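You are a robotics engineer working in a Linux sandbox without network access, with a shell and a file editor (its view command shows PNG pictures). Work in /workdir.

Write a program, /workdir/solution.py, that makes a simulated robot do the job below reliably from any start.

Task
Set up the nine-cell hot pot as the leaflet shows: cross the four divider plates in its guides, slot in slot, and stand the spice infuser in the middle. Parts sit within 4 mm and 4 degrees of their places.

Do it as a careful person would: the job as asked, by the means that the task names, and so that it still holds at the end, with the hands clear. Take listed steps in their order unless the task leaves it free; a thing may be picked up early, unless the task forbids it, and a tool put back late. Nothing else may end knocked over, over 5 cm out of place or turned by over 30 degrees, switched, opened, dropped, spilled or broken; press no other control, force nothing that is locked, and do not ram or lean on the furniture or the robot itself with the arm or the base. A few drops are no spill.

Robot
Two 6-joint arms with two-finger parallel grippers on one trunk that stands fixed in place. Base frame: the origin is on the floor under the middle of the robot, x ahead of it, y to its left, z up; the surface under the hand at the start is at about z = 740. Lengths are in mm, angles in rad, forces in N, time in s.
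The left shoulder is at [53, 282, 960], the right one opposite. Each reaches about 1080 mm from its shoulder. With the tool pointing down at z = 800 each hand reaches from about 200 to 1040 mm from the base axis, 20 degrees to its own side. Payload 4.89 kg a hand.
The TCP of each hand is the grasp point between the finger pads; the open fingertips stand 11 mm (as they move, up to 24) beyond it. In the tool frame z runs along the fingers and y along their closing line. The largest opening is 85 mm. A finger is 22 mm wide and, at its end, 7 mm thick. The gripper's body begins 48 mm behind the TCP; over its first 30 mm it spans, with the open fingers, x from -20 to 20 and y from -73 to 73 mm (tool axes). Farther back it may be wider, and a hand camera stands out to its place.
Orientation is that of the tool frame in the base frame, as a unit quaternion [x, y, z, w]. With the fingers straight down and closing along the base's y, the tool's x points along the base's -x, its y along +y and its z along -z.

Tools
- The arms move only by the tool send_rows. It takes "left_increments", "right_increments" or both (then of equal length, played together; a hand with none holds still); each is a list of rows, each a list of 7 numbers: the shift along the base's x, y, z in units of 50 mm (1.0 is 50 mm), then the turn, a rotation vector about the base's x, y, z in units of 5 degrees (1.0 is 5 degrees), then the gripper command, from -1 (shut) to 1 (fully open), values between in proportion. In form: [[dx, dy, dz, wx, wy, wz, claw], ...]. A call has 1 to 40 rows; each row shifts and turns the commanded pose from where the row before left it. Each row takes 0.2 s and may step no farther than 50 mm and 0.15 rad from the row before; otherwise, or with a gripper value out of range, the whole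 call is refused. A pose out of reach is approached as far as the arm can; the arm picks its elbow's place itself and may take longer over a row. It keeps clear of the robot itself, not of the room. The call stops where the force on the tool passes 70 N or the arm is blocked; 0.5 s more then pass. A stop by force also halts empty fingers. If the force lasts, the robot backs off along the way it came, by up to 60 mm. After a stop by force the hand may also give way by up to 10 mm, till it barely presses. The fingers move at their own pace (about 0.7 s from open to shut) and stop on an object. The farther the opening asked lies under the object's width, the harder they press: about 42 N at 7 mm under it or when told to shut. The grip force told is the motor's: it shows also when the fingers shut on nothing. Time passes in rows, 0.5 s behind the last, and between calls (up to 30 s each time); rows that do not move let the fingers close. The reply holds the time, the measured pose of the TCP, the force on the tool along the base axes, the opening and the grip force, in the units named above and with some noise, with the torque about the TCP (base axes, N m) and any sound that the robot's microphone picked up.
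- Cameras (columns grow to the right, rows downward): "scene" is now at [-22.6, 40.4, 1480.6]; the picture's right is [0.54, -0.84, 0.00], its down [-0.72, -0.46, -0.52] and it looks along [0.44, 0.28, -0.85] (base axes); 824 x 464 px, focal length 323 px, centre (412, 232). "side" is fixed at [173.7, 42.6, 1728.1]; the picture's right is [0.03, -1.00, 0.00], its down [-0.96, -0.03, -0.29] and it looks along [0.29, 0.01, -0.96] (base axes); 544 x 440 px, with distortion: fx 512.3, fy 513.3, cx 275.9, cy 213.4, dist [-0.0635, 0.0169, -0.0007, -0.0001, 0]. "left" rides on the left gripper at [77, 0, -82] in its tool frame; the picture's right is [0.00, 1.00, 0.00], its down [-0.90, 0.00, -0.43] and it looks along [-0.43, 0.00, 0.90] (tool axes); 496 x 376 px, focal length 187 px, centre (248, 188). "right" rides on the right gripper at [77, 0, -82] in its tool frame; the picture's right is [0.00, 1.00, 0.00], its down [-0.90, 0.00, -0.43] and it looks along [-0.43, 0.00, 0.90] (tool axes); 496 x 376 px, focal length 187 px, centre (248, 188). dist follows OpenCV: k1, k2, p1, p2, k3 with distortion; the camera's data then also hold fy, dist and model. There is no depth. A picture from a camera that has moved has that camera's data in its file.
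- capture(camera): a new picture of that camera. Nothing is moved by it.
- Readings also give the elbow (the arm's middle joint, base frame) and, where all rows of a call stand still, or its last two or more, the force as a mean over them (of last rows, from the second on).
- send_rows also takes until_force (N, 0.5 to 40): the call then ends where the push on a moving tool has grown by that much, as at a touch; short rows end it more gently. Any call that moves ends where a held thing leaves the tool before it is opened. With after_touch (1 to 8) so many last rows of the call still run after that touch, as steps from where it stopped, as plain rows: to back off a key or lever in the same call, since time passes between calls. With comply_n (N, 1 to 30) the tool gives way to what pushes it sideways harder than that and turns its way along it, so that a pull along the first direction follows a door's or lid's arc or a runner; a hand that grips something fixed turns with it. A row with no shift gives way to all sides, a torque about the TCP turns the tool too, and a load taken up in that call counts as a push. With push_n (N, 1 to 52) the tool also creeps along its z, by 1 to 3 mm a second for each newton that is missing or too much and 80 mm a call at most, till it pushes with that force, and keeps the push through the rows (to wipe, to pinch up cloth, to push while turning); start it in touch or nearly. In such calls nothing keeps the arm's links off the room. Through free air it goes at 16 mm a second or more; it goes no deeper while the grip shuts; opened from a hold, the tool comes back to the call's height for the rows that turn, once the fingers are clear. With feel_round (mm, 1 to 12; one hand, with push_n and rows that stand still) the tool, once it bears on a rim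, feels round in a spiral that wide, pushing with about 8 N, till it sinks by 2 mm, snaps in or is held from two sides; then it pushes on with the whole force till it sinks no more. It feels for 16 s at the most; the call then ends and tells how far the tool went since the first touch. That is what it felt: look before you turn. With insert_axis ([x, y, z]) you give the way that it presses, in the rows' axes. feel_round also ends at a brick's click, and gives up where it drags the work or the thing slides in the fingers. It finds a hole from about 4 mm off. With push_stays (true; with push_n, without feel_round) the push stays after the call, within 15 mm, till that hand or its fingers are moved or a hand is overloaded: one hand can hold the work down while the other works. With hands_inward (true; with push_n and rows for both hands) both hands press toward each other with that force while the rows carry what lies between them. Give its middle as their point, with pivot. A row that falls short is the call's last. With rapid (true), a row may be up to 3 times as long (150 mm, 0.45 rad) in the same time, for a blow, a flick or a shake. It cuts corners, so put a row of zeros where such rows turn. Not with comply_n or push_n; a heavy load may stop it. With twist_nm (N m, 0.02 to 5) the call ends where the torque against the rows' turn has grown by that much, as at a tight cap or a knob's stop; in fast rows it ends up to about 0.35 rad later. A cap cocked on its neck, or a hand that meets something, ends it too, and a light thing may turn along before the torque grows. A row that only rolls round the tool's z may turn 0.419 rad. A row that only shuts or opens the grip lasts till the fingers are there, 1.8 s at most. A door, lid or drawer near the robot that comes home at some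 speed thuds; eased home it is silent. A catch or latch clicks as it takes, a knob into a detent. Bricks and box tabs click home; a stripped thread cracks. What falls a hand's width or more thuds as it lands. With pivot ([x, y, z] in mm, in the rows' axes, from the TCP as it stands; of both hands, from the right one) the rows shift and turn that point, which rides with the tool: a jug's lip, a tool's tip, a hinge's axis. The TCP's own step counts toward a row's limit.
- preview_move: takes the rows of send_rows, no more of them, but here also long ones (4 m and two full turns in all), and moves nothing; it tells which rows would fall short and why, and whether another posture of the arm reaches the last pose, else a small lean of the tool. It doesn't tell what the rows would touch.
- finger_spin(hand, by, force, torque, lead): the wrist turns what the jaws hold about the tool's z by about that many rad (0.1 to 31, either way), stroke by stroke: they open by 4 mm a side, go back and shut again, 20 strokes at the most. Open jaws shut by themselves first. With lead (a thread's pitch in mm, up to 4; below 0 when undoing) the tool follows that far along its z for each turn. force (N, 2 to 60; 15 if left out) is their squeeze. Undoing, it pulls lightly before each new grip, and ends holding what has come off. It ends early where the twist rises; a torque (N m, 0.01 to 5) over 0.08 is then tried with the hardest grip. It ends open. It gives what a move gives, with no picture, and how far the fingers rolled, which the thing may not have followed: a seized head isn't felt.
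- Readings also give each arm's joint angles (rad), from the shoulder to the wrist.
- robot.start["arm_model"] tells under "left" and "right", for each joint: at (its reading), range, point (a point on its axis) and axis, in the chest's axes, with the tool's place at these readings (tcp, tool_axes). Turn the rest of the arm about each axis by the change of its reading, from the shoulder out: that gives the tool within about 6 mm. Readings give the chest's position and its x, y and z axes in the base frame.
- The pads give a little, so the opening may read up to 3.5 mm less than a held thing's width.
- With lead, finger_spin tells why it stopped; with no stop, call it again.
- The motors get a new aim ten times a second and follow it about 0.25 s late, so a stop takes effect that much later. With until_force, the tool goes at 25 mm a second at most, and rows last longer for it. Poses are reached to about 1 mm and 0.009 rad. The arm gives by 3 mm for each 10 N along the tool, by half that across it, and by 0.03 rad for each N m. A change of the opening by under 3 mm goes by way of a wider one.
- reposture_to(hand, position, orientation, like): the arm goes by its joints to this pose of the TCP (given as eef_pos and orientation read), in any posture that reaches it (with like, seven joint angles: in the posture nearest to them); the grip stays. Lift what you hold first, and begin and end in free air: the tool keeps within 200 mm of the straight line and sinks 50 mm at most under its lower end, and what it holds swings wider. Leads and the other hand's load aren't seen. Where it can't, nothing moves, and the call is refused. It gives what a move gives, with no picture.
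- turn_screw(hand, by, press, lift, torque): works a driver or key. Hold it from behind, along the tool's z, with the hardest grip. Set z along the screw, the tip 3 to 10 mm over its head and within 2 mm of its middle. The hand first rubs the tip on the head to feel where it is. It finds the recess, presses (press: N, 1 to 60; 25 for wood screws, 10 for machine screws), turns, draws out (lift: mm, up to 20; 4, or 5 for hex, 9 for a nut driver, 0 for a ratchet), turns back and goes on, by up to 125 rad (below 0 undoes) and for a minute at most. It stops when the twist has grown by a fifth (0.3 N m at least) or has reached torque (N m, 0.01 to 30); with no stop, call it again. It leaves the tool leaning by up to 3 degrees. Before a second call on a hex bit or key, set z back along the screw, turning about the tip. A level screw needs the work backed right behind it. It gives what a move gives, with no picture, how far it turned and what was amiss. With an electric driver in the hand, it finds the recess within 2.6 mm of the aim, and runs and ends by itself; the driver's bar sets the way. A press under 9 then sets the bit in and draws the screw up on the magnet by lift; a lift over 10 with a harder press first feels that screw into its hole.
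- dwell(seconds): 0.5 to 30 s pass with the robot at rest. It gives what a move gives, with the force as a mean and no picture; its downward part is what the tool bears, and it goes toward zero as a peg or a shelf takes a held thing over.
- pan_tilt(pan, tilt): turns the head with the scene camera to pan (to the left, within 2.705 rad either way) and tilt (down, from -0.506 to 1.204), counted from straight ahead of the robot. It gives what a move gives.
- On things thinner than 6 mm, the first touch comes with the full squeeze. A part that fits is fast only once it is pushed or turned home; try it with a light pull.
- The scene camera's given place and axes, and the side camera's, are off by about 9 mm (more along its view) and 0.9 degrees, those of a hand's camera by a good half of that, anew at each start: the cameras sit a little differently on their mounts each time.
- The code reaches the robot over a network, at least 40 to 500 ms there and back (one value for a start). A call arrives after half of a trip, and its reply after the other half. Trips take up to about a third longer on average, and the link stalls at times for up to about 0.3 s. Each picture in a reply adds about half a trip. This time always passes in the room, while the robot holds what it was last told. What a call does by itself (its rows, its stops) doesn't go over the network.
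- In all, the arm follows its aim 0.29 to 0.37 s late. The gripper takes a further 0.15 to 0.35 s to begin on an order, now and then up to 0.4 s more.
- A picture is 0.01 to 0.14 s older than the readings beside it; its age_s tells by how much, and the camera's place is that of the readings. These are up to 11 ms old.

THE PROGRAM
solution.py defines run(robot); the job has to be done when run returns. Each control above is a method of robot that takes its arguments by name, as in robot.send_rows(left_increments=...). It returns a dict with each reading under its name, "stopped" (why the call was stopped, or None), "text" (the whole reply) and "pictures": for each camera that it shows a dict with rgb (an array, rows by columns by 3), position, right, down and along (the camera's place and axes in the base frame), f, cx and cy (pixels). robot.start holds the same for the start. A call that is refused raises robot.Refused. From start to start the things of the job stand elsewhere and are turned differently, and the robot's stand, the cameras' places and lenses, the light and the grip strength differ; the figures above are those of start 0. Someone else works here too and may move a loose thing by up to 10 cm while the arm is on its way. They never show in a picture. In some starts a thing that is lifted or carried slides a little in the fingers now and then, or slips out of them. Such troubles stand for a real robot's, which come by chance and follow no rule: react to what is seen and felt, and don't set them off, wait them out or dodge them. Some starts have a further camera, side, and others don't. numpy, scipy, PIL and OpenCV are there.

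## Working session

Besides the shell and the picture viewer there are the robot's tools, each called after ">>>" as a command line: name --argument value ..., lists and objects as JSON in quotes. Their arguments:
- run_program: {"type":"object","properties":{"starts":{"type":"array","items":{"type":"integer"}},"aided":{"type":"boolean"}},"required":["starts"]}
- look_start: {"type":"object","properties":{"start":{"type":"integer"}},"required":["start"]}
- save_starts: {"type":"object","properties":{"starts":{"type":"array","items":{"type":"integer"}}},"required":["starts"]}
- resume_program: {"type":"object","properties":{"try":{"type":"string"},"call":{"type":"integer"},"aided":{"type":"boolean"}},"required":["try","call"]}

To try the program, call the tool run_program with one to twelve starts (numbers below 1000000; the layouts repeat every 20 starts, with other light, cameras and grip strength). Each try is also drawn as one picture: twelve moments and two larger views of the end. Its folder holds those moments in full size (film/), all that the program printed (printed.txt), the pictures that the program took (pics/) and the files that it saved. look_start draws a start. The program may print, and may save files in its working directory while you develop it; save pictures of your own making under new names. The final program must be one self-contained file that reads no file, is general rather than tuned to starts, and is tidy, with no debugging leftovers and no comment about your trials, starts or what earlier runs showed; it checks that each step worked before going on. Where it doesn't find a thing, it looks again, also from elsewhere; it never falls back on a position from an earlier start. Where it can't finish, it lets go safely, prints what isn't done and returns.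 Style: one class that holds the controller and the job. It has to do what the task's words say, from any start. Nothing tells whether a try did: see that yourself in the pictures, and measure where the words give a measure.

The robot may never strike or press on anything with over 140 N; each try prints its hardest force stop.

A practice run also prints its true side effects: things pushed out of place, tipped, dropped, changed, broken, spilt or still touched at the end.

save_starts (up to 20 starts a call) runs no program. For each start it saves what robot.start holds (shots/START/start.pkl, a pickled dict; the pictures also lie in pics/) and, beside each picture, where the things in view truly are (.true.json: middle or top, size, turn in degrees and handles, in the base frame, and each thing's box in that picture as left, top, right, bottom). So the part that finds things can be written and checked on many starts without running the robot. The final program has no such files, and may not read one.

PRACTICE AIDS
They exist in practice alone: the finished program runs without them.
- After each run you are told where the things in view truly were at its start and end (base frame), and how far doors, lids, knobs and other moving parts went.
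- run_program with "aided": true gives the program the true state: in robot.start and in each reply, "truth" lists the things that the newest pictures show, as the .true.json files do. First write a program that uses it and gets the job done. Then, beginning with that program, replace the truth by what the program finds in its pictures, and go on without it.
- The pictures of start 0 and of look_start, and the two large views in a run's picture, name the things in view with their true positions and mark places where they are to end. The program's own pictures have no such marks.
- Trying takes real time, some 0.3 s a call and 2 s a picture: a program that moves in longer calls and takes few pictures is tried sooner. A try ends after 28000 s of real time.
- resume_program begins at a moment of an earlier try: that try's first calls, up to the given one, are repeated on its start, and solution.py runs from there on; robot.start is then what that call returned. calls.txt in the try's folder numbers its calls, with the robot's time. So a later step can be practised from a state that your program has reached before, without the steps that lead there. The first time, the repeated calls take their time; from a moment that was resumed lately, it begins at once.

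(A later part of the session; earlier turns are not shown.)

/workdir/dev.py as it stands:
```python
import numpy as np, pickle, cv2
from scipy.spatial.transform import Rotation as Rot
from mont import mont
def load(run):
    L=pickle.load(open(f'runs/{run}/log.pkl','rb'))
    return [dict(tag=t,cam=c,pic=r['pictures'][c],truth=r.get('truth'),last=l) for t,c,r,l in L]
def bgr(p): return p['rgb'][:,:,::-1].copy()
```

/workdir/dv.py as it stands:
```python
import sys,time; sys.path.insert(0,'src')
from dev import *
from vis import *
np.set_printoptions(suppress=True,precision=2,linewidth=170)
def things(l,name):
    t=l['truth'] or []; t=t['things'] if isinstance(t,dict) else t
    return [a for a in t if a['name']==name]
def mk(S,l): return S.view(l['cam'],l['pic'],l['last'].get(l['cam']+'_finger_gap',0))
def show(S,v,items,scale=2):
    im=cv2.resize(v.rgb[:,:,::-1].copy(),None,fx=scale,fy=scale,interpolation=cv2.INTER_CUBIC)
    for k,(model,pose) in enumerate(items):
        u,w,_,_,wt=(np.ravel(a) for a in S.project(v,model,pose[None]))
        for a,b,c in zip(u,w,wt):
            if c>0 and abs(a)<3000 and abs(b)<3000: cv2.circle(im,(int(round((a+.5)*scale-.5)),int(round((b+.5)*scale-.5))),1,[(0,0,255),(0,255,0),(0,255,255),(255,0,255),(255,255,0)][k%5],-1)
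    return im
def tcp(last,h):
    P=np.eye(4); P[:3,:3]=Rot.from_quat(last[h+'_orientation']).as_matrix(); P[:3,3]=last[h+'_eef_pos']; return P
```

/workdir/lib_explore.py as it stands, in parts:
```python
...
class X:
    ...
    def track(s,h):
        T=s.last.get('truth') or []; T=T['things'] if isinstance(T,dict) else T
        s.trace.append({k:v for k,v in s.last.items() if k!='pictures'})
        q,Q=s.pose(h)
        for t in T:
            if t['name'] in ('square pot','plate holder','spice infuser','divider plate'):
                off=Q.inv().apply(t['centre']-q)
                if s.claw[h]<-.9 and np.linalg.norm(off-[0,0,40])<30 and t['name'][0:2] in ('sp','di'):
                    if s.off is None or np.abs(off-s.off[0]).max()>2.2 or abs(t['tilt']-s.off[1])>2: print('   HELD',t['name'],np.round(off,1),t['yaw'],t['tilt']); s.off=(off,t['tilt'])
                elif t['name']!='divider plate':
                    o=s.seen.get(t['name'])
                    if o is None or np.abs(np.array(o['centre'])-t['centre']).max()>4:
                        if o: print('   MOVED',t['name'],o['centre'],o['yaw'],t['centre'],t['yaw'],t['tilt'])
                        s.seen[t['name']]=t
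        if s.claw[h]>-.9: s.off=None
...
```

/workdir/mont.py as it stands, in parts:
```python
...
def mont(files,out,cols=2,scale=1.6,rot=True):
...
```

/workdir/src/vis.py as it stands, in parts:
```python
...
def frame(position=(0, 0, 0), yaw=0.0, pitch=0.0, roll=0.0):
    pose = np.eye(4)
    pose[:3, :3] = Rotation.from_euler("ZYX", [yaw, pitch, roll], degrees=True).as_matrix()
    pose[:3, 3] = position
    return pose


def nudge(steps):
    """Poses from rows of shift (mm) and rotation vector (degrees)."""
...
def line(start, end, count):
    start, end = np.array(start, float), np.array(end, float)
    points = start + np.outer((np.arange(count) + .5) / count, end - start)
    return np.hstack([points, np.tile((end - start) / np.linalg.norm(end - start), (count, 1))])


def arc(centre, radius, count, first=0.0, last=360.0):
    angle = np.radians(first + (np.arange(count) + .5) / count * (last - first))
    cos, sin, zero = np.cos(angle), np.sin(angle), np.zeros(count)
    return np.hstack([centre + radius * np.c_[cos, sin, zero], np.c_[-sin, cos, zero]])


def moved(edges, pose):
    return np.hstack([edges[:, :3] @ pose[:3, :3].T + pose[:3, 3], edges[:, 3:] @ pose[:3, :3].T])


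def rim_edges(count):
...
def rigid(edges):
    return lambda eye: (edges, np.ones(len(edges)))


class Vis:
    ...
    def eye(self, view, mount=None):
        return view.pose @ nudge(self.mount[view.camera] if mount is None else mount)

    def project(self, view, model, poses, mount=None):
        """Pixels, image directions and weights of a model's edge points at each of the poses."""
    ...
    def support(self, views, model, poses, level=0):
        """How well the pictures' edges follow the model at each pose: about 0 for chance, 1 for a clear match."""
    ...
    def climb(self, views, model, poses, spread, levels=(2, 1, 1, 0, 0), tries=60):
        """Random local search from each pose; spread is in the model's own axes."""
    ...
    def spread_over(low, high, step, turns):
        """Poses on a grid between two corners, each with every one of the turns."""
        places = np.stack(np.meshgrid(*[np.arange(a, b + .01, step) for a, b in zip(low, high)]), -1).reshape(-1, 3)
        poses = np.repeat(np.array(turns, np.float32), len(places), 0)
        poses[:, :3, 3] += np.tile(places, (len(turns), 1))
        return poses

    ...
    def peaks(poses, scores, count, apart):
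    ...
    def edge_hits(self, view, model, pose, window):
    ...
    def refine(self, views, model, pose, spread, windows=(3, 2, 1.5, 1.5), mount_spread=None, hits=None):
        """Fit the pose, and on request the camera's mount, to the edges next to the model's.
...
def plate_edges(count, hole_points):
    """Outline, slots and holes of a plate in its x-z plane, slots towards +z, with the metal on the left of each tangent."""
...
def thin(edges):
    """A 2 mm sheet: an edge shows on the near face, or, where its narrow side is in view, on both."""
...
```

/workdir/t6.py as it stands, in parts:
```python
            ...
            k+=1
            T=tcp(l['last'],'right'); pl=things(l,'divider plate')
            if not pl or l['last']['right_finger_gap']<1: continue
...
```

View /workdir/tmp/a.png

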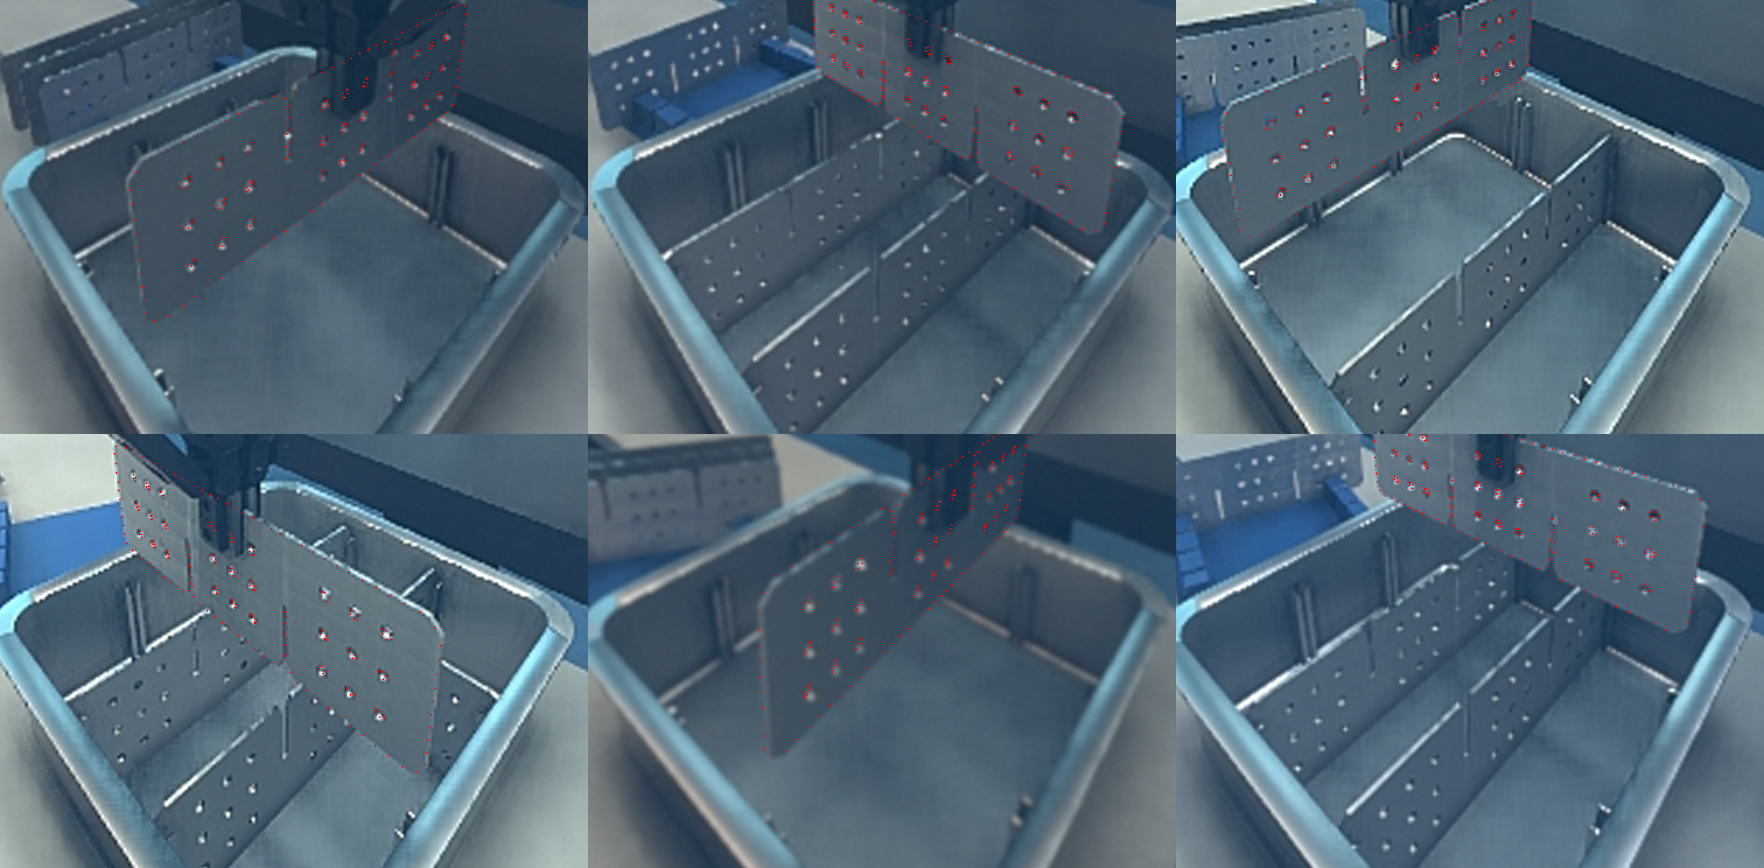

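```bash
cd /workdir && python - <<'EOF'
import pickle,numpy as np
s=pickle.load(open('shots/0/start.pkl','rb'))
print(s.keys())
for h in ('left','right'):
    m=s['arm_model'][h]
    print(h,m if not isinstance(m,dict) else {k:v for k,v in m.items()})
T=pickle.load(open('runs/007_start2/trace.pkl','rb'))
print(T[20]['text'])
for r in T[2:9]: print(r['right_joint angles'],r['left_joint angles'])
EOF
sed -n 1,200p runs/007_start2/printed.txt | grep -E " r (rim|in|push|settle)" | cut -c1-190 | head -24
```

```text
dict_keys(['stopped', 'text', 't', 'left_eef_pos', 'left_orientation', 'left_ft_force', 'left_wrist_torque', 'left_finger_gap', 'left_finger_force', 'left_joint angles', 'left_elbow', 'right_eef_pos', 'right_orientation', 'right_ft_force', 'right_wrist_torque', 'right_finger_gap', 'right_finger_force', 'right_joint angles', 'right_elbow', 'chest position', 'chest axes', 'head pan, tilt', 'pictures', 'arm_model'])
left {'at': [0.05393, 0.31451, 0.0, 1.56085, 1.87553, 1.5708, 0.05393], 'range': [[-2.96706, 2.96706], [-1.65806, 1.95477], [0.0, 0.0], [0.03491, 2.86234], [-1.15192, 4.76475], [-2.96706, 2.96706], [-3.05433, 3.05433]], 'point': [[60.0, 420.0, 0.0], [52.6, 282.2, 0.0], [52.6, 282.2, 0.0], [190.9, 405.9, 404.1], [564.3, 385.8, 286.6], [557.5, 258.9, 286.6], [657.3, 253.5, 186.6]], 'axis': [[0.0, 0.0, -1.0], [0.0539, 0.9985, 0.0], [0.0, 0.0, 0.0], [0.0539, 0.9985, 0.0], [-0.0539, -0.9985, 0.0], [0.9985, -0.0539, 0.0], [0.0, 0.0, 1.0]], 'slides': [False, False, False, False, False, False, False], 'tcp': [657.3, 253.5, 44.5], 'tool_axes': [[-1.0, 0.0, 0.0], [0.0, 1.0, 0.0], [0.0, 0.0, -1.0]]}
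right {'at': [0.04416, 0.1206, 0.0, 1.75982, 1.88042, 1.5708, 0.04416], 'range': [[-2.96706, 2.96706], [-1.65806, 1.95477], [0.0, 0.0], [0.03491, 2.86234], [-1.15192, 4.76475], [-2.96706, 2.96706], [-3.05433, 3.05433]], 'point': [[60.0, -420.0, 0.0], [53.9, -282.1, 0.0], [53.9, -282.1, 0.0], [110.8, -410.8, 421.9], [483.8, -394.3, 302.4], [478.2, -267.4, 302.4], [578.1, -263.0, 202.4]], 'axis': [[0.0, 0.0, 1.0], [-0.0442, 0.999, 0.0], [0.0, 0.0, 0.0], [-0.0442, 0.999, 0.0], [0.0442, -0.999, 0.0], [-0.999, -0.0442, 0.0], [0.0, 0.0, -1.0]], 'slides': [False, False, False, False, False, False, False], 'tcp': [578.1, -263.0, 60.4], 'tool_axes': [[-1.0, 0.0, 0.0], [0.0, 1.0, 0.0], [0.0, 0.0, -1.0]]}
t: 49.7
left_eef_pos: [486.4, 258.5, 1049.4]
left_orientation: [0.854, 0.355, -0.352, 0.145]
left_ft_force: [-0.2, 0.0, 0.0]
left_wrist_torque: [-0.02, -0.03, 0.0]
left_finger_gap: 85.1
left_finger_force: 0.1
left_joint angles: [-0.173, 0.175, 0.0, 1.639, 1.131, 1.154, -2.676]
left_elbow: [133.0, 422.7, 1380.6]
right_eef_pos: [382.4, 195.9, 908.1]
right_orientation: [0.017, 1.0, -0.002, -0.001]
right_ft_force: [0.6, 0.1, -2.7]
right_wrist_torque: [-0.01, -0.02, 0.01]
right_finger_gap: 2.3
right_finger_force: 29.7
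right_joint angles: [0.895, 0.567, 0.0, 1.445, 2.009, 1.571, 0.93]
right_elbow: [197.4, -236.1, 1317.6]
right joints allow a turn about the tool's z of: [2.094, -3.84]
chest position: [-0.1, 0.0, 960.0]
chest axes: [[1.0, 0.0, 0.0], [0.0, 1.0, 0.0], [0.0, 0.0, 1.0]]
head pan, tilt: [0.202, 1.002]
[0.857, 0.44, 0.0, 1.51, 1.95, 1.571, 0.857] [-0.305, 0.079, 0.0, 1.599, 1.681, 1.569, -1.351]
[0.855, 0.438, 0.0, 1.504, 1.943, 1.569, -0.714] [-0.305, 0.079, 0.0, 1.599, 1.681, 1.569, -1.351]
[0.845, 0.824, 0.0, 0.817, 1.21, 1.548, 0.051] [-0.305, 0.079, 0.0, 1.599, 1.681, 1.569, -1.351]
[0.944, 0.513, 0.0, 1.381, 1.822, 1.73, 1.993] [-0.305, 0.079, 0.0, 1.599, 1.681, 1.569, -1.351]
[0.209, -0.129, 0.0, 1.929, 1.798, 1.569, 0.208] [-0.305, 0.079, 0.0, 1.599, 1.681, 1.569, -1.351]
[0.213, -0.127, 0.0, 1.929, 1.798, 1.571, 0.211] [0.367, -0.155, 0.0, 2.14, 1.986, 1.573, 0.365]
[0.213, -0.127, 0.0, 1.929, 1.798, 1.571, 0.211] [0.661, 0.129, 0.0, 1.847, 1.693, 1.915, -0.862]
37.9 r settle [327. -43. 872.] err [ 0.1 -0.3  0. ] [-0.   0.2 -0. ] False [0.8, 0.3, 0.6] [-0.01, 0.01, -0.02] 26.5 0.0 []
48.8 r rim [383. 195. 908.] err [-0.9  1.7 -0.1] [-0.2  0.1  0.1] False [-0.4, 0.1, -2.3] [0.04, -0.01, 0.0] 2.3 30.3 []
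49.7 r settle [383. 195. 908.] err [-0.2  0.9  0.2] [-0.2  0.1  0.1] False [0.6, 0.1, -2.7] [-0.01, -0.02, 0.01] 2.3 29.7 []
51.3 r in [383. 195. 892.] err [-0.1  1.1  0.9] [-0.2  0.1  0.1] False [0.6, -0.4, -3.4] [-0.01, -0.03, 0.0] 2.3 30.5 []
53.4 r push 790 [383. 195. 864.] err [-0.4  1.  -0.4] [-0.5  0.2  0.2] False [-0.2, -2.9, -2.9] [-0.15, 0.0, 0.13] 2.3 30.1 []
56.9 r push 735 [383. 195. 809.] err [-0.6  0.1  9.4] [-0.2  0.1  0.2] True [-0.2, -1.0, -1.7] [-0.05, 0.01, 0.11] 2.3 29.7 []
65.8 r settle [331. -78. 872.] err [ 1.1  0.3 -0.7] [ 0.2 -0.1  0.1] False [0.7, 0.7, 0.1] [-0.01, 0.01, 0.03] 26.1 0.0 []
76.3 r rim [380. 115. 908.] err [-0.3  0.5  0.1] [ 0.2  0.1 -0.1] False [0.3, -0.5, -2.4] [-0.01, 0.02, 0.02] 1.9 30.2 []
77.7 r in [380. 115. 892.] err [-0.4  0.8  0. ] [0.2 0.1 0.1] False [0.0, 0.8, -2.9] [-0.05, -0.04, -0.01] 1.9 30.4 []
79.8 r push 790 [380. 115. 864.] err [-0.7  0.6 -0.3] [-0.2  0.1  0.2] False [0.7, -3.4, -0.9] [-0.22, 0.08, 0.1] 1.9 29.9 []
83.3 r push 735 [380. 115. 809.] err [0.8 0.2 9.6] [ 0.2 -0.   0.2] True [0.9, -1.5, -3.3] [-0.07, 0.03, 0.06] 1.9 30.2 []
90.9 r settle [ 336. -114.  872.] err [ 1.   0.8 -0.5] [-0.1 -0.  -0.2] False [0.0, -0.6, 0.8] [0.01, 0.02, -0.03] 26.3 0.0 []
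94.5 r settle [ 336. -114.  826.] err [ 0.6  1.5 -0.1] [-0.1 -0.  -0.2] False [-0.2, -0.2, -0.3] [0.06, 0.02, -0.01] 26.3 0.0 []
95.3 r settle [ 336. -114.  826.] err [-0.4  0.2  0.1] [-0.1 -0.   0.3] False [-0.6, 0.6, 0.6] [-0.01, -0.02, -0.02] 26.3 0.1 []
103.6 r rim [341. 157. 914.] err [-1.   0.9 -1.2] [-0.1 -0.1 -0.3] False [0.2, -0.9, -2.6] [-0.03, 0.02, -0.02] 2.1 30.3 []
104.6 r in [341. 157. 906.] err [-0.9  1.1 -1.2] [-0.1 -0.1 -0.3] False [0.2, -0.3, -2.1] [0.04, -0.03, -0.02] 2.1 30.5 []
107.1 r push 790 [341. 157. 870.] err [-1.2  0.5 -0.6] [-0.2 -0.3  0.1] False [2.3, -0.4, -1.4] [-0.1, -0.1, 0.18] 2.1 30.4 []
110.6 r push 735 [341. 157. 815.] err [-0.6  0.7  9.8] [-0.  -0.2  0.1] True [1.2, 0.4, -3.4] [0.08, -0.02, 0.13] 2.1 29.7 []
130.8 r rim [421. 154. 915.] err [-0.6 -0.8  0.7] [ 0.1  0.2 -0.6] False [-0.3, -0.6, -2.9] [0.03, -0.06, 0.0] 2.1 30.1 []
131.7 r settle [421. 154. 915.] err [ 0.3  0.6 -0.3] [-0.3 -0.3  0.4] False [0.7, -0.7, -3.8] [-0.04, -0.02, -0.02] 2.1 30.1 []
132.6 r settle [421. 154. 915.] err [-0.4  0.4  0.3] [ 0.2 -0.2 -0.1] False [0.4, -0.2, -2.4] [0.01, -0.01, 0.01] 2.1 30.2 []
133.6 r in [421. 154. 907.] err [-1.   0.3  0.2] [ 0.1 -0.2 -0.1] False [0.5, 0.3, -2.8] [-0.03, -0.01, -0.03] 2.1 30.0 []
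136.1 r push 790 [421. 154. 871.] err [-0.2  0.9  0.3] [ 0.1 -0.1 -0.3] False [-1.0, 0.2, -1.7] [0.0, 0.02, 0.19] 2.1 30.3 []
139.6 r push 735 [421. 154. 816.] err [-0.1  0.6  8.5] [ 0.1 -0.1 -0.3] True [-0.7, -0.1, -2.9] [-0.09, -0.01, 0.24] 2.1 30.3 []
```

```bash
cd /workdir && df -h . | tail -1; du -sh runs; ls runs/007_start2/pics | head -8; cat > t7.py <<'EOF'
from t2 import *
# infuser profile from the side views of run 004 / 007
import pickle
cal=pickle.load(open('tmp/cal.pkl','rb'))
ims=[]
for n in (2,4,6):
    L=load(f'007_start{n}')
    for l in L:
        if l['tag'] in ('inf','inf near','inf hover','end') and n==2 or (n==6 and l['tag']=='hover' and l['cam']=='right' and len(ims)<6): ims.append(bgr(l['pic']))
mont(ims,'tmp/a.png',3,1.15)
EOF
python t7.py
```

```text
/dev/vda        252G  2.0G   80G   3% /
580M	runs
000_left.json
000_left.png
000_right.json
000_right.png
000_scene.json
000_scene.png
000_side.json
000_side.png
```

View /workdir/tmp/a.png

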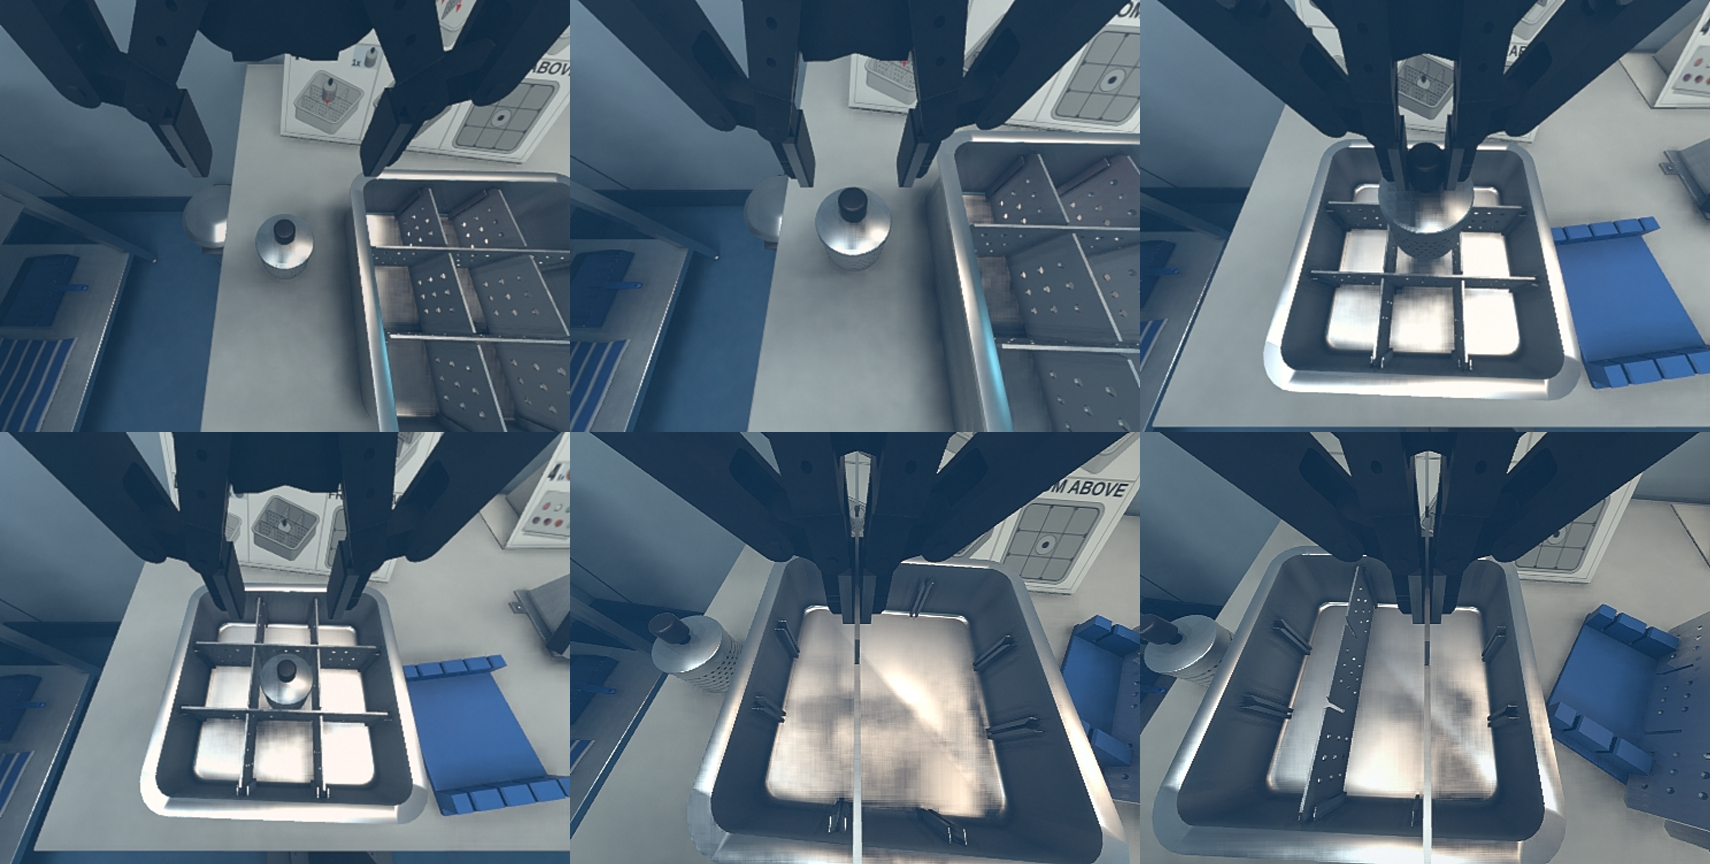

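```bash
cd /workdir && cat >> src/vis.py <<'EOF'


def turned(rings, walls, count):
    """A body of revolution about z.

    rings: (radius, z, side), where side is the end from which the ring shows whole; else only its near half shows.
    walls: (radius, low z, high z) of the cylinders whose outlines show."""
    circles = [arc((0, 0, z), radius, max(6, round(count * radius ** .5 / 6))) for radius, z, _ in rings]
    sides = np.concatenate([np.full(len(c), ring[2]) for c, ring in zip(circles, rings)])
    circles = np.vstack(circles)
    spans = np.array([(radius * hand, low + (high - low) * (k + .5) / n) for radius, low, high in walls
                      for n in [max(1, round(count * (high - low) / 200))] for k in range(n) for hand in (-1, 1)])

    def model(eye):
        reach = np.hypot(eye[:, :1], eye[:, 1:2]) + 1e-6
        heading = np.arctan2(eye[:, 1:2], eye[:, :1])
        angle = heading + np.sign(spans[:, 0]) * np.arccos(np.minimum(np.abs(spans[:, 0]) / reach, 1))
        outline = np.zeros((len(eye), len(spans), 6), np.float32)
        outline[..., 0], outline[..., 1] = np.abs(spans[:, 0]) * np.cos(angle), np.abs(spans[:, 0]) * np.sin(angle)
        outline[..., 2], outline[..., 5] = spans[:, 1], 1
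        steep = np.minimum(1, 1.5 * np.maximum(reach - np.abs(spans[:, 0]), 0) / (np.abs(eye[:, 2:]) + 1))
        facing = eye[:, :2] @ circles[:, :2].T > (circles[:, :2] ** 2).sum(1)
        whole = (eye[:, 2:] - circles[:, 2]) * sides > 0
        edges = np.concatenate([np.broadcast_to(circles.astype(np.float32), (len(eye),) + circles.shape), outline], 1)
        return edges, np.hstack([np.where(whole, 1, .5 * facing), steep])
    return model
EOF
cat > t8.py <<'EOF'
from dv import *
from scipy.optimize import least_squares
cal=pickle.load(open('tmp/cal.pkl','rb'))
def inf(p,n=32): return turned([(33+p[0],14+p[1],1),(11+p[2],52+p[3],1),(11+p[2],31+p[4],0),(32+p[5],-52,-1)],[(32+p[5],-50,8),(11+p[2],32,51)],n)
M=inf(np.zeros(6)); data=[]; ims=[]
for n in range(1,13):
    L=load(f'007_start{n}'); S=Vis()
    for c in ('left','right'): S.mount[c]=cal[n,c][1]
    v=mk(S,L[0]); fine=rigid(rim_edges(16)); q=cal[n,'right'][0]
    P,sc=S.climb([v],fine,S.peaks(*(lambda P:(P,S.support([v],fine,P,1)))(q@S.spread_over((-30,-30,0),(30,30,0),4,[frame()])),5,6),(2,2,5,0,0,.7),(1,1,0,0))
    _,share=S.refine([v],fine,q,(0,0,0,0,0,0),(12,6,4,2,1.5,1.5),(8,8,8,.8,.8,.8),[S.edge_hits(v,fine,P[0],1.5)])
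    t=things(L[0],'spice infuser')[0]; t0=time.time()
    P=S.spread_over((200,-100,792),(750,650,792),4,[frame()])
    P,sc=S.climb([v],M,S.peaks(P,S.support([v],M,P,1),10,15),(2,2,1,0,0,0),(1,0,0))
    print(n,round(share,2),S.mount['scene'],'inf',P[0][:3,3]-t['centre'],sc[:3],round(time.time()-t0,1),end=' ')
    Ls=[l for l in L if l['tag'] in('inf','inf near')]
    if Ls and n!=10:
        V=[mk(S,l) for l in Ls+[l for l in L if l['tag']=='cal' and l['cam']=='left']]
        P=S.spread_over((200,-100,792),(750,650,792),4,[frame()])
        P,sc=S.climb(V[:1],M,S.peaks(P,S.support(V[:1],M,P,1),10,15),(2,2,1,0,0,0),(1,0,0))
        print('hand',P[0][:3,3]-t['centre'],sc[:3],end=' ')
        q,sh=S.refine(V,M,P[0],(5,5,.1,0,0,0)); print(q[:3,3]-t['centre'],round(sh,2),end='')
        data.append((S,V,q))
    print()
p=np.zeros(6)
for it in range(3):
    H=[[S.edge_hits(v,inf(p),q,2.5-it*.5) for v in V] for S,V,q in data]
    def res(x):
        m=inf(x[:6]); out=[]
        for i,((S,V,q),hs) in enumerate(zip(data,H)):
            for v,(px,nm,tr,_) in zip(V,hs):
                u,w=S.project(v,m,(q@nudge([x[6+2*i],x[7+2*i],0,0,0,0]))[None])[:2]
                out.append(((np.c_[u[0],w[0]]-px)*nm).sum(1)*np.sqrt(tr))
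        return np.concatenate(out)
    s=least_squares(res,np.r_[p,np.zeros(2*len(data))]+.5*(it==0)*0+1e-1,loss='cauchy',f_scale=.4,diff_step=None,x_scale=1,jac=lambda x:np.array([(res(x+.05*e)-res(x))/.05 for e in np.eye(len(x))]).T)
    p=s.x[:6]; print(p)
S,V,q=data[0]
for v in V:
    im=show(S,v,[(inf(p),q)],5); u,w=S.project(v,inf(p),q[None])[:2]; a,b=int(u.mean()*5),int(w.mean()*5)
    ims.append(cv2.getRectSubPix(im,(450,450),(a,b)))
mont(ims[:4],'tmp/a.png',4,1)
EOF
python t8.py
```

```text
1 0.81 [-3.38 -2.43 -4.97 -0.15 -0.85  0.27] inf [ 1.4   1.93 -3.49] [0.91 0.48 0.48] 0.2 
2 0.88 [ 4.37 -1.21 -6.3   0.53  0.32 -0.48] inf [ 0.8   0.07 -0.12] [0.94 0.57 0.5 ] 0.2 hand [ 1.11  0.56 -2.13] [0.96 0.5  0.43] [ 1.52  1.62 -2.12] 0.5
3 0.84 [ 2.5   2.01 -6.57  0.    0.67 -0.2 ] inf [ 0.81  2.97 -1.56] [0.87 0.51 0.49] 0.2 
4 0.89 [ 6.9  -2.18 -6.2  -0.17  0.88 -0.4 ] inf [ 1.8   1.02 -0.05] [0.91 0.44 0.4 ] 0.2 
5 0.88 [ -5.06  -2.88 -13.88   0.51  -0.02  -0.07] inf [ 1.36  0.01 -0.35] [0.87 0.48 0.42] 0.2 hand [ 0.7  -0.01 -2.18] [0.97 0.44 0.43] [-0.96  0.31 -2.16] 0.47
6 0.81 [-4.23 -6.83  9.34  0.12 -0.64 -0.12] inf [ 0.15 -0.13 -0.83] [0.83 0.46 0.45] 0.2 hand [-0.01 -0.78 -1.7 ] [0.92 0.39 0.39] [-1.08  0.01 -1.7 ] 0.35
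7 0.88 [ 2.13 -1.68  6.8   0.82  1.09 -0.06] inf [ 2.15  1.87 -0.83] [0.94 0.43 0.42] 0.2 
8 0.91 [ 4.52 -1.82 -1.6   0.77  0.12 -0.6 ] inf [ 1.22  0.43 -0.89] [0.91 0.52 0.48] 0.2 hand [ 1.44  0.51 -3.46] [0.98 0.35 0.35] [ 1.51  1.69 -3.44] 0.51
9 0.79 [-2.65  0.6  -0.36 -0.22  0.21 -0.14] inf [ 2.96  2.78 -2.32] [0.82 0.55 0.54] 0.2 
10 0.89 [ 2.72  3.71 -9.51  0.02  0.37 -0.82] inf [ 0.79  0.51 -0.34] [0.86 0.53 0.52] 0.2 
11 0.91 [  1.61  -3.05 -18.07   0.03  -0.42  -0.42] inf [ 1.62  0.41 -1.73] [0.81 0.44 0.43] 0.2 hand [ 0.95  0.58 -2.29] [1.03 0.44 0.43] [ 0.72  0.84 -2.26] 0.39
12 0.88 [ -5.94  -1.15 -12.26   0.55  -0.61   0.43] inf [ 0.19  1.1  -0.39] [0.89 0.47 0.45] 0.2 Traceback (most recent call last):
  File "/workdir/t8.py", line 35, in <module>
    s=least_squares(res,np.r_[p,np.zeros(2*len(data))]+.5*(it==0)*0+1e-1,loss='cauchy',f_scale=.4,diff_step=None,x_scale=1,jac=lambda x:np.array([(res(x+.05*e)-res(x))/.05 for e in np.eye(len(x))]).T)
    return func(*args, **kwargs)
    result = trf(vector_fun.fun, vector_fun.jac, x0, f0, J0, lb, ub, ftol, xtol,
                 gtol, max_nfev, x_scale, loss_function, tr_solver,
                 tr_options.copy(), verbose, callback=callback_wrapped)
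    return trf_no_bounds(
        fun, jac, x0, f0, J0, ftol, xtol, gtol, max_nfev, x_scale,
        loss_function, tr_solver, tr_options, verbose, callback=callback)
    f_new = fun(x_new)
    self._update_fun()
    ~~~~~~~~~~~~~~~~^^
    self.f = self.fun_wrapped(xp_copy(self.x))
             ~~~~~~~~~~~~~~~~^^^^^^^^^^^^^^^^^
    return np.atleast_1d(self.fun(x))
                         ~~~~~~~~^^^
    return self.f(x, *self.args, **self.kwargs)
           ~~~~~~^^^^^^^^^^^^^^^^^^^^^^^^^^^^^^
  File "/workdir/t8.py", line 33, in res
    out.append(((np.c_[u[0],w[0]]-px)*nm).sum(1)*np.sqrt(tr))
                 ~~~~~~~~~~~~~~~~^~~
ValueError: operands could not be broadcast together with shapes (119,2) (121,2) 
```

View /workdir/tmp/a.png

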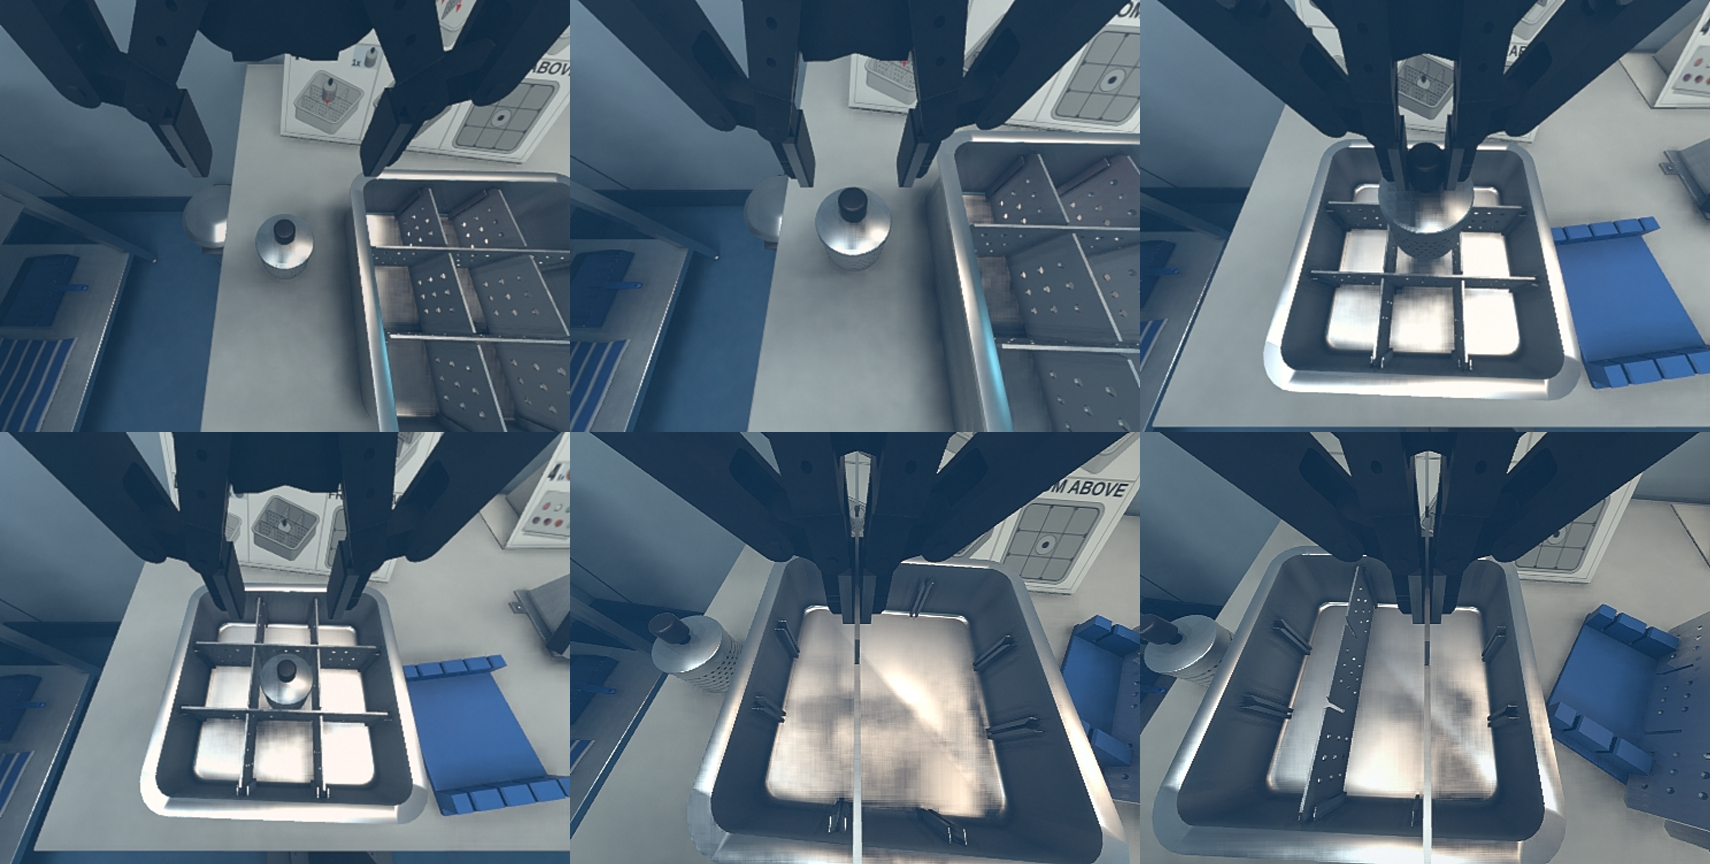

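```bash
cd /workdir && sed -i 's/max(6, round(count \* radius \*\* .5 \/ 6))/count if radius > 20 else count \/\/ 2/' src/vis.py && sed -i 's/(2,2,1,0,0,0)/(2,2,0,0,0,0)/g' t8.py && python t8.py | tail -3
```

```text
[-0.66  3.24 -0.6  -1.03 -0.46  0.02]
[-0.77  3.68 -0.73 -1.07 -0.52  0.06]
[-0.75  3.65 -0.76 -1.11 -0.55  0.14]
```

View /workdir/tmp/a.png

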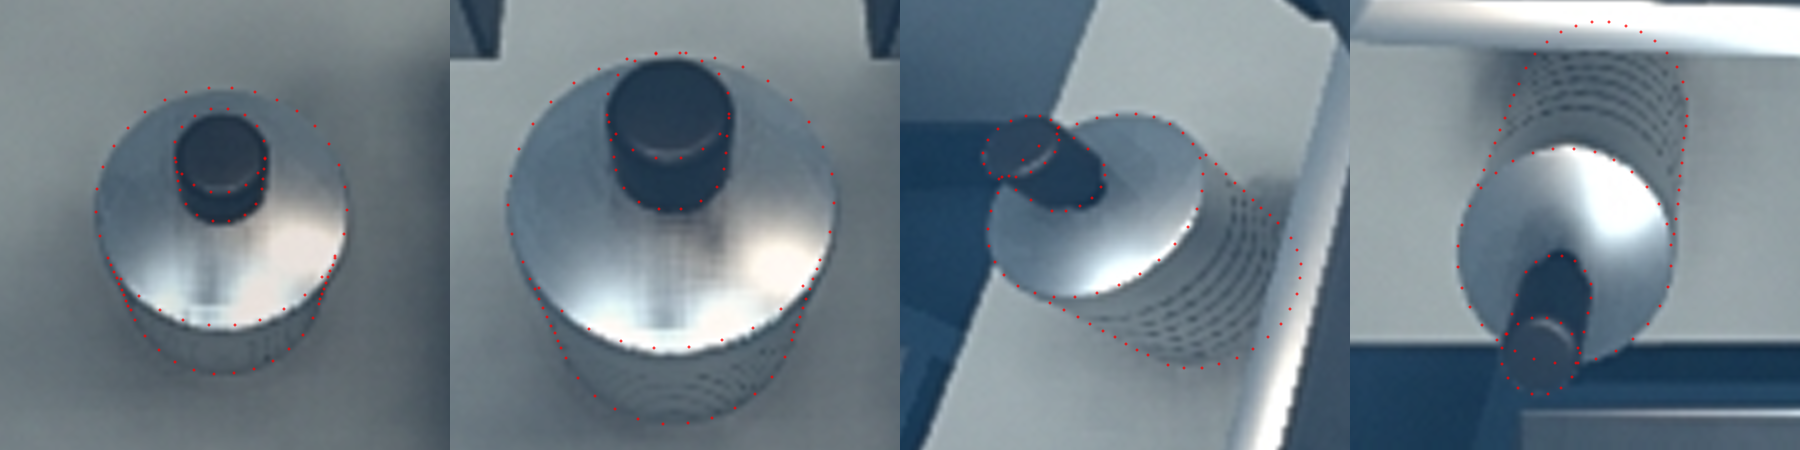

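```bash
cd /workdir && cat > t9.py <<'EOF'
from dv import *
cal=pickle.load(open('tmp/cal.pkl','rb'))
E=plate_edges(12,6); up=thin(E); dn=thin(moved(E,frame(roll=180)))
C=rigid(np.vstack([line((-112,0,40),(112,0,40),12),line((-112,0,-40),(112,0,-40),6),line((-118.5,0,-34),(-118.5,0,34),5),line((118.5,0,-34),(118.5,0,34),5)]))
for n in range(1,13):
    L=load(f'007_start{n}'); S=Vis()
    for c in ('left','right'): S.mount[c]=cal[n,c][1]
    v=mk(S,L[0]); fine=rigid(rim_edges(16)); q=cal[n,'right'][0]
    P,sc=S.climb([v],fine,S.peaks(*(lambda P:(P,S.support([v],fine,P,1)))(q@S.spread_over((-30,-30,0),(30,30,0),4,[frame()])),5,6),(2,2,5,0,0,.7),(1,1,0,0))
    _,share=S.refine([v],fine,q,(0,0,0,0,0,0),(12,6,4,2,1.5,1.5),(8,8,8,.8,.8,.8),[S.edge_hits(v,fine,P[0],1.5)])
    T=things(L[0],'divider plate')
    for name,V in (('scene',[v]),('s+cal+above',[v,mk(S,L[4]),mk(S,L[6]),mk(S,L[9])])):
        t0=time.time()
        P=S.spread_over((250,-330,792),(600,150,792),5,[frame(yaw=a) for a in np.arange(-45,45,3)])
        P=S.peaks(P,S.support(V,C,P,1),60,8)
        P,sc=S.climb(V,C,P,(4,1.5,0,0,0,1),(1,0),30)
        P,sc=S.climb(V,up,P[:24],(2,1,0,1,0,.4),(0,0),30)
        P=S.peaks(P,sc,6,15); s=[]
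        for p in P:
            i=np.argmin([np.linalg.norm(p[:3,3]-t['centre']) for t in T]); e=p[:3,:3].T@(p[:3,3]-T[i]['centre'])
            s.append('%d(%.0f,%.0f)%.2f/%.2f'%(i,e[0],e[1],S.support(V,up,p[None])[0],S.support(V,dn,p[None])[0]))
        print(n,name,*s,round(time.time()-t0,1))
EOF
python t9.py
```

```text
1 scene 0(-18,91)1.00/1.02 1(30,-5)0.99/1.02 0(-33,90)0.98/0.99 0(-48,91)0.96/0.96 0(-74,21)0.96/0.92 1(7,1)0.92/0.96 0.4
1 s+cal+above 0(4,-1)0.69/0.71 0(-74,20)0.68/0.68 0(22,-0)0.66/0.69 0(54,0)0.59/0.58 0(-40,104)0.54/0.52 0(-57,105)0.50/0.51 1.9
2 scene 0(70,64)0.98/0.98 0(47,64)0.96/0.94 1(256,65)0.79/0.74 1(240,66)0.75/0.74 1(224,66)0.71/0.72 1(206,63)0.68/0.69 0.5
2 s+cal+above 0(19,-3)0.54/0.54 0(47,64)0.51/0.52 0(35,-3)0.51/0.47 0(0,0)0.50/0.46 0(-16,2)0.46/0.46 0(55,-1)0.40/0.38 1.8
3 scene 1(26,1)0.91/0.92 3(234,-81)0.89/0.92 1(1,0)0.88/0.87 3(262,-86)0.87/0.88 0(22,21)0.85/0.87 2(36,-2)0.80/0.82 0.5
3 s+cal+above 0(-1,-3)0.73/0.71 0(17,-3)0.69/0.69 0(49,-2)0.57/0.58 0(-73,-3)0.53/0.51 1(25,1)0.48/0.47 1(3,-1)0.42/0.41 1.9
4 scene 0(14,95)1.00/1.01 0(-3,95)0.99/1.00 0(-20,95)0.99/0.99 1(40,-4)0.96/0.95 0(-15,111)0.96/0.96 0(32,0)0.93/0.92 0.5
4 s+cal+above 0(16,-2)0.65/0.68 0(-2,-1)0.65/0.68 0(49,-2)0.60/0.59 1(-1,-3)0.52/0.51 1(36,2)0.51/0.48 0(-19,95)0.50/0.52 1.9
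5 scene 0(104,50)0.81/0.75 0(29,56)0.68/0.65 0(65,50)0.63/0.66 0(-29,77)0.54/0.56 0(-17,59)0.53/0.51 3(-0,-3)0.51/0.44 0.5
5 s+cal+above 0(0,-4)0.50/0.45 3(-0,-2)0.37/0.32 2(-1,-2)0.34/0.22 0(-37,74)0.34/0.32 1(0,-2)0.31/0.19 0(-68,80)0.30/0.30 1.9
6 scene 0(9,117)1.06/1.06 0(-25,116)1.02/1.02 0(26,115)1.01/1.01 0(53,115)0.89/0.90 3(24,-0)0.65/0.59 3(43,0)0.64/0.56 0.5
6 s+cal+above 0(-18,116)0.49/0.49 0(-36,101)0.44/0.47 0(8,-1)0.44/0.46 0(-62,-1)0.41/0.45 0(-54,101)0.41/0.42 3(1,0)0.39/0.44 1.9
7 scene 0(0,101)0.91/0.91 0(56,-7)0.77/0.75 0(128,96)0.74/0.71 0(25,-4)0.74/0.77 0(-1,-5)0.72/0.71 0(85,99)0.66/0.66 0.5
7 s+cal+above 0(-8,-5)0.69/0.70 0(22,-2)0.61/0.64 0(76,-6)0.50/0.52 0(131,-8)0.48/0.47 0(115,-7)0.47/0.51 0(9,101)0.45/0.49 1.8
8 scene 0(99,70)1.01/1.00 0(127,70)0.98/0.99 0(143,68)0.97/0.97 0(13,-7)0.87/0.90 0(37,-1)0.84/0.81 0(62,45)0.43/0.43 0.5
8 s+cal+above 0(0,-5)0.70/0.69 0(15,-5)0.67/0.68 0(-23,-6)0.61/0.63 0(59,-6)0.56/0.58 0(-79,-6)0.54/0.52 0(103,70)0.52/0.52 1.8
9 scene 0(43,103)0.90/0.91 0(37,108)0.87/0.87 0(9,0)0.40/0.41 3(-1,5)0.36/0.28 1(0,3)0.36/0.37 2(-0,2)0.31/0.38 0.5
9 s+cal+above 0(-1,-4)0.52/0.54 0(22,-4)0.51/0.52 0(22,103)0.44/0.47 3(1,-1)0.34/0.39 1(2,3)0.26/0.25 3(-14,3)0.22/0.18 1.8
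10 scene 0(56,82)0.98/0.97 0(28,81)0.94/0.94 0(32,1)0.93/0.93 0(3,2)0.87/0.89 0(13,67)0.81/0.82 1(16,-2)0.79/0.86 0.5
10 s+cal+above 0(19,1)0.69/0.73 0(36,1)0.68/0.66 0(1,1)0.67/0.69 0(56,1)0.60/0.59 0(29,67)0.53/0.54 0(31,84)0.51/0.53 1.8
11 scene 2(18,0)1.01/1.03 0(-105,143)1.01/1.00 2(45,-5)0.98/0.95 0(-121,143)0.97/0.97 0(-66,144)0.97/0.98 1(14,-1)0.95/1.00 0.4
11 s+cal+above 0(19,1)0.65/0.68 0(-10,0)0.63/0.66 0(50,1)0.58/0.59 1(-1,-1)0.54/0.50 2(26,1)0.50/0.50 0(-108,143)0.50/0.51 1.5
12 scene 0(223,6)0.97/0.95 0(23,-5)0.93/0.96 0(122,63)0.92/0.93 0(7,23)0.92/0.91 0(134,-7)0.84/0.80 0(4,-5)0.83/0.85 0.3
12 s+cal+above 0(-3,-4)0.64/0.64 0(22,-4)0.62/0.62 0(226,7)0.55/0.53 0(54,-4)0.52/0.50 0(136,2)0.50/0.49 0(118,-4)0.47/0.49 1.2
```

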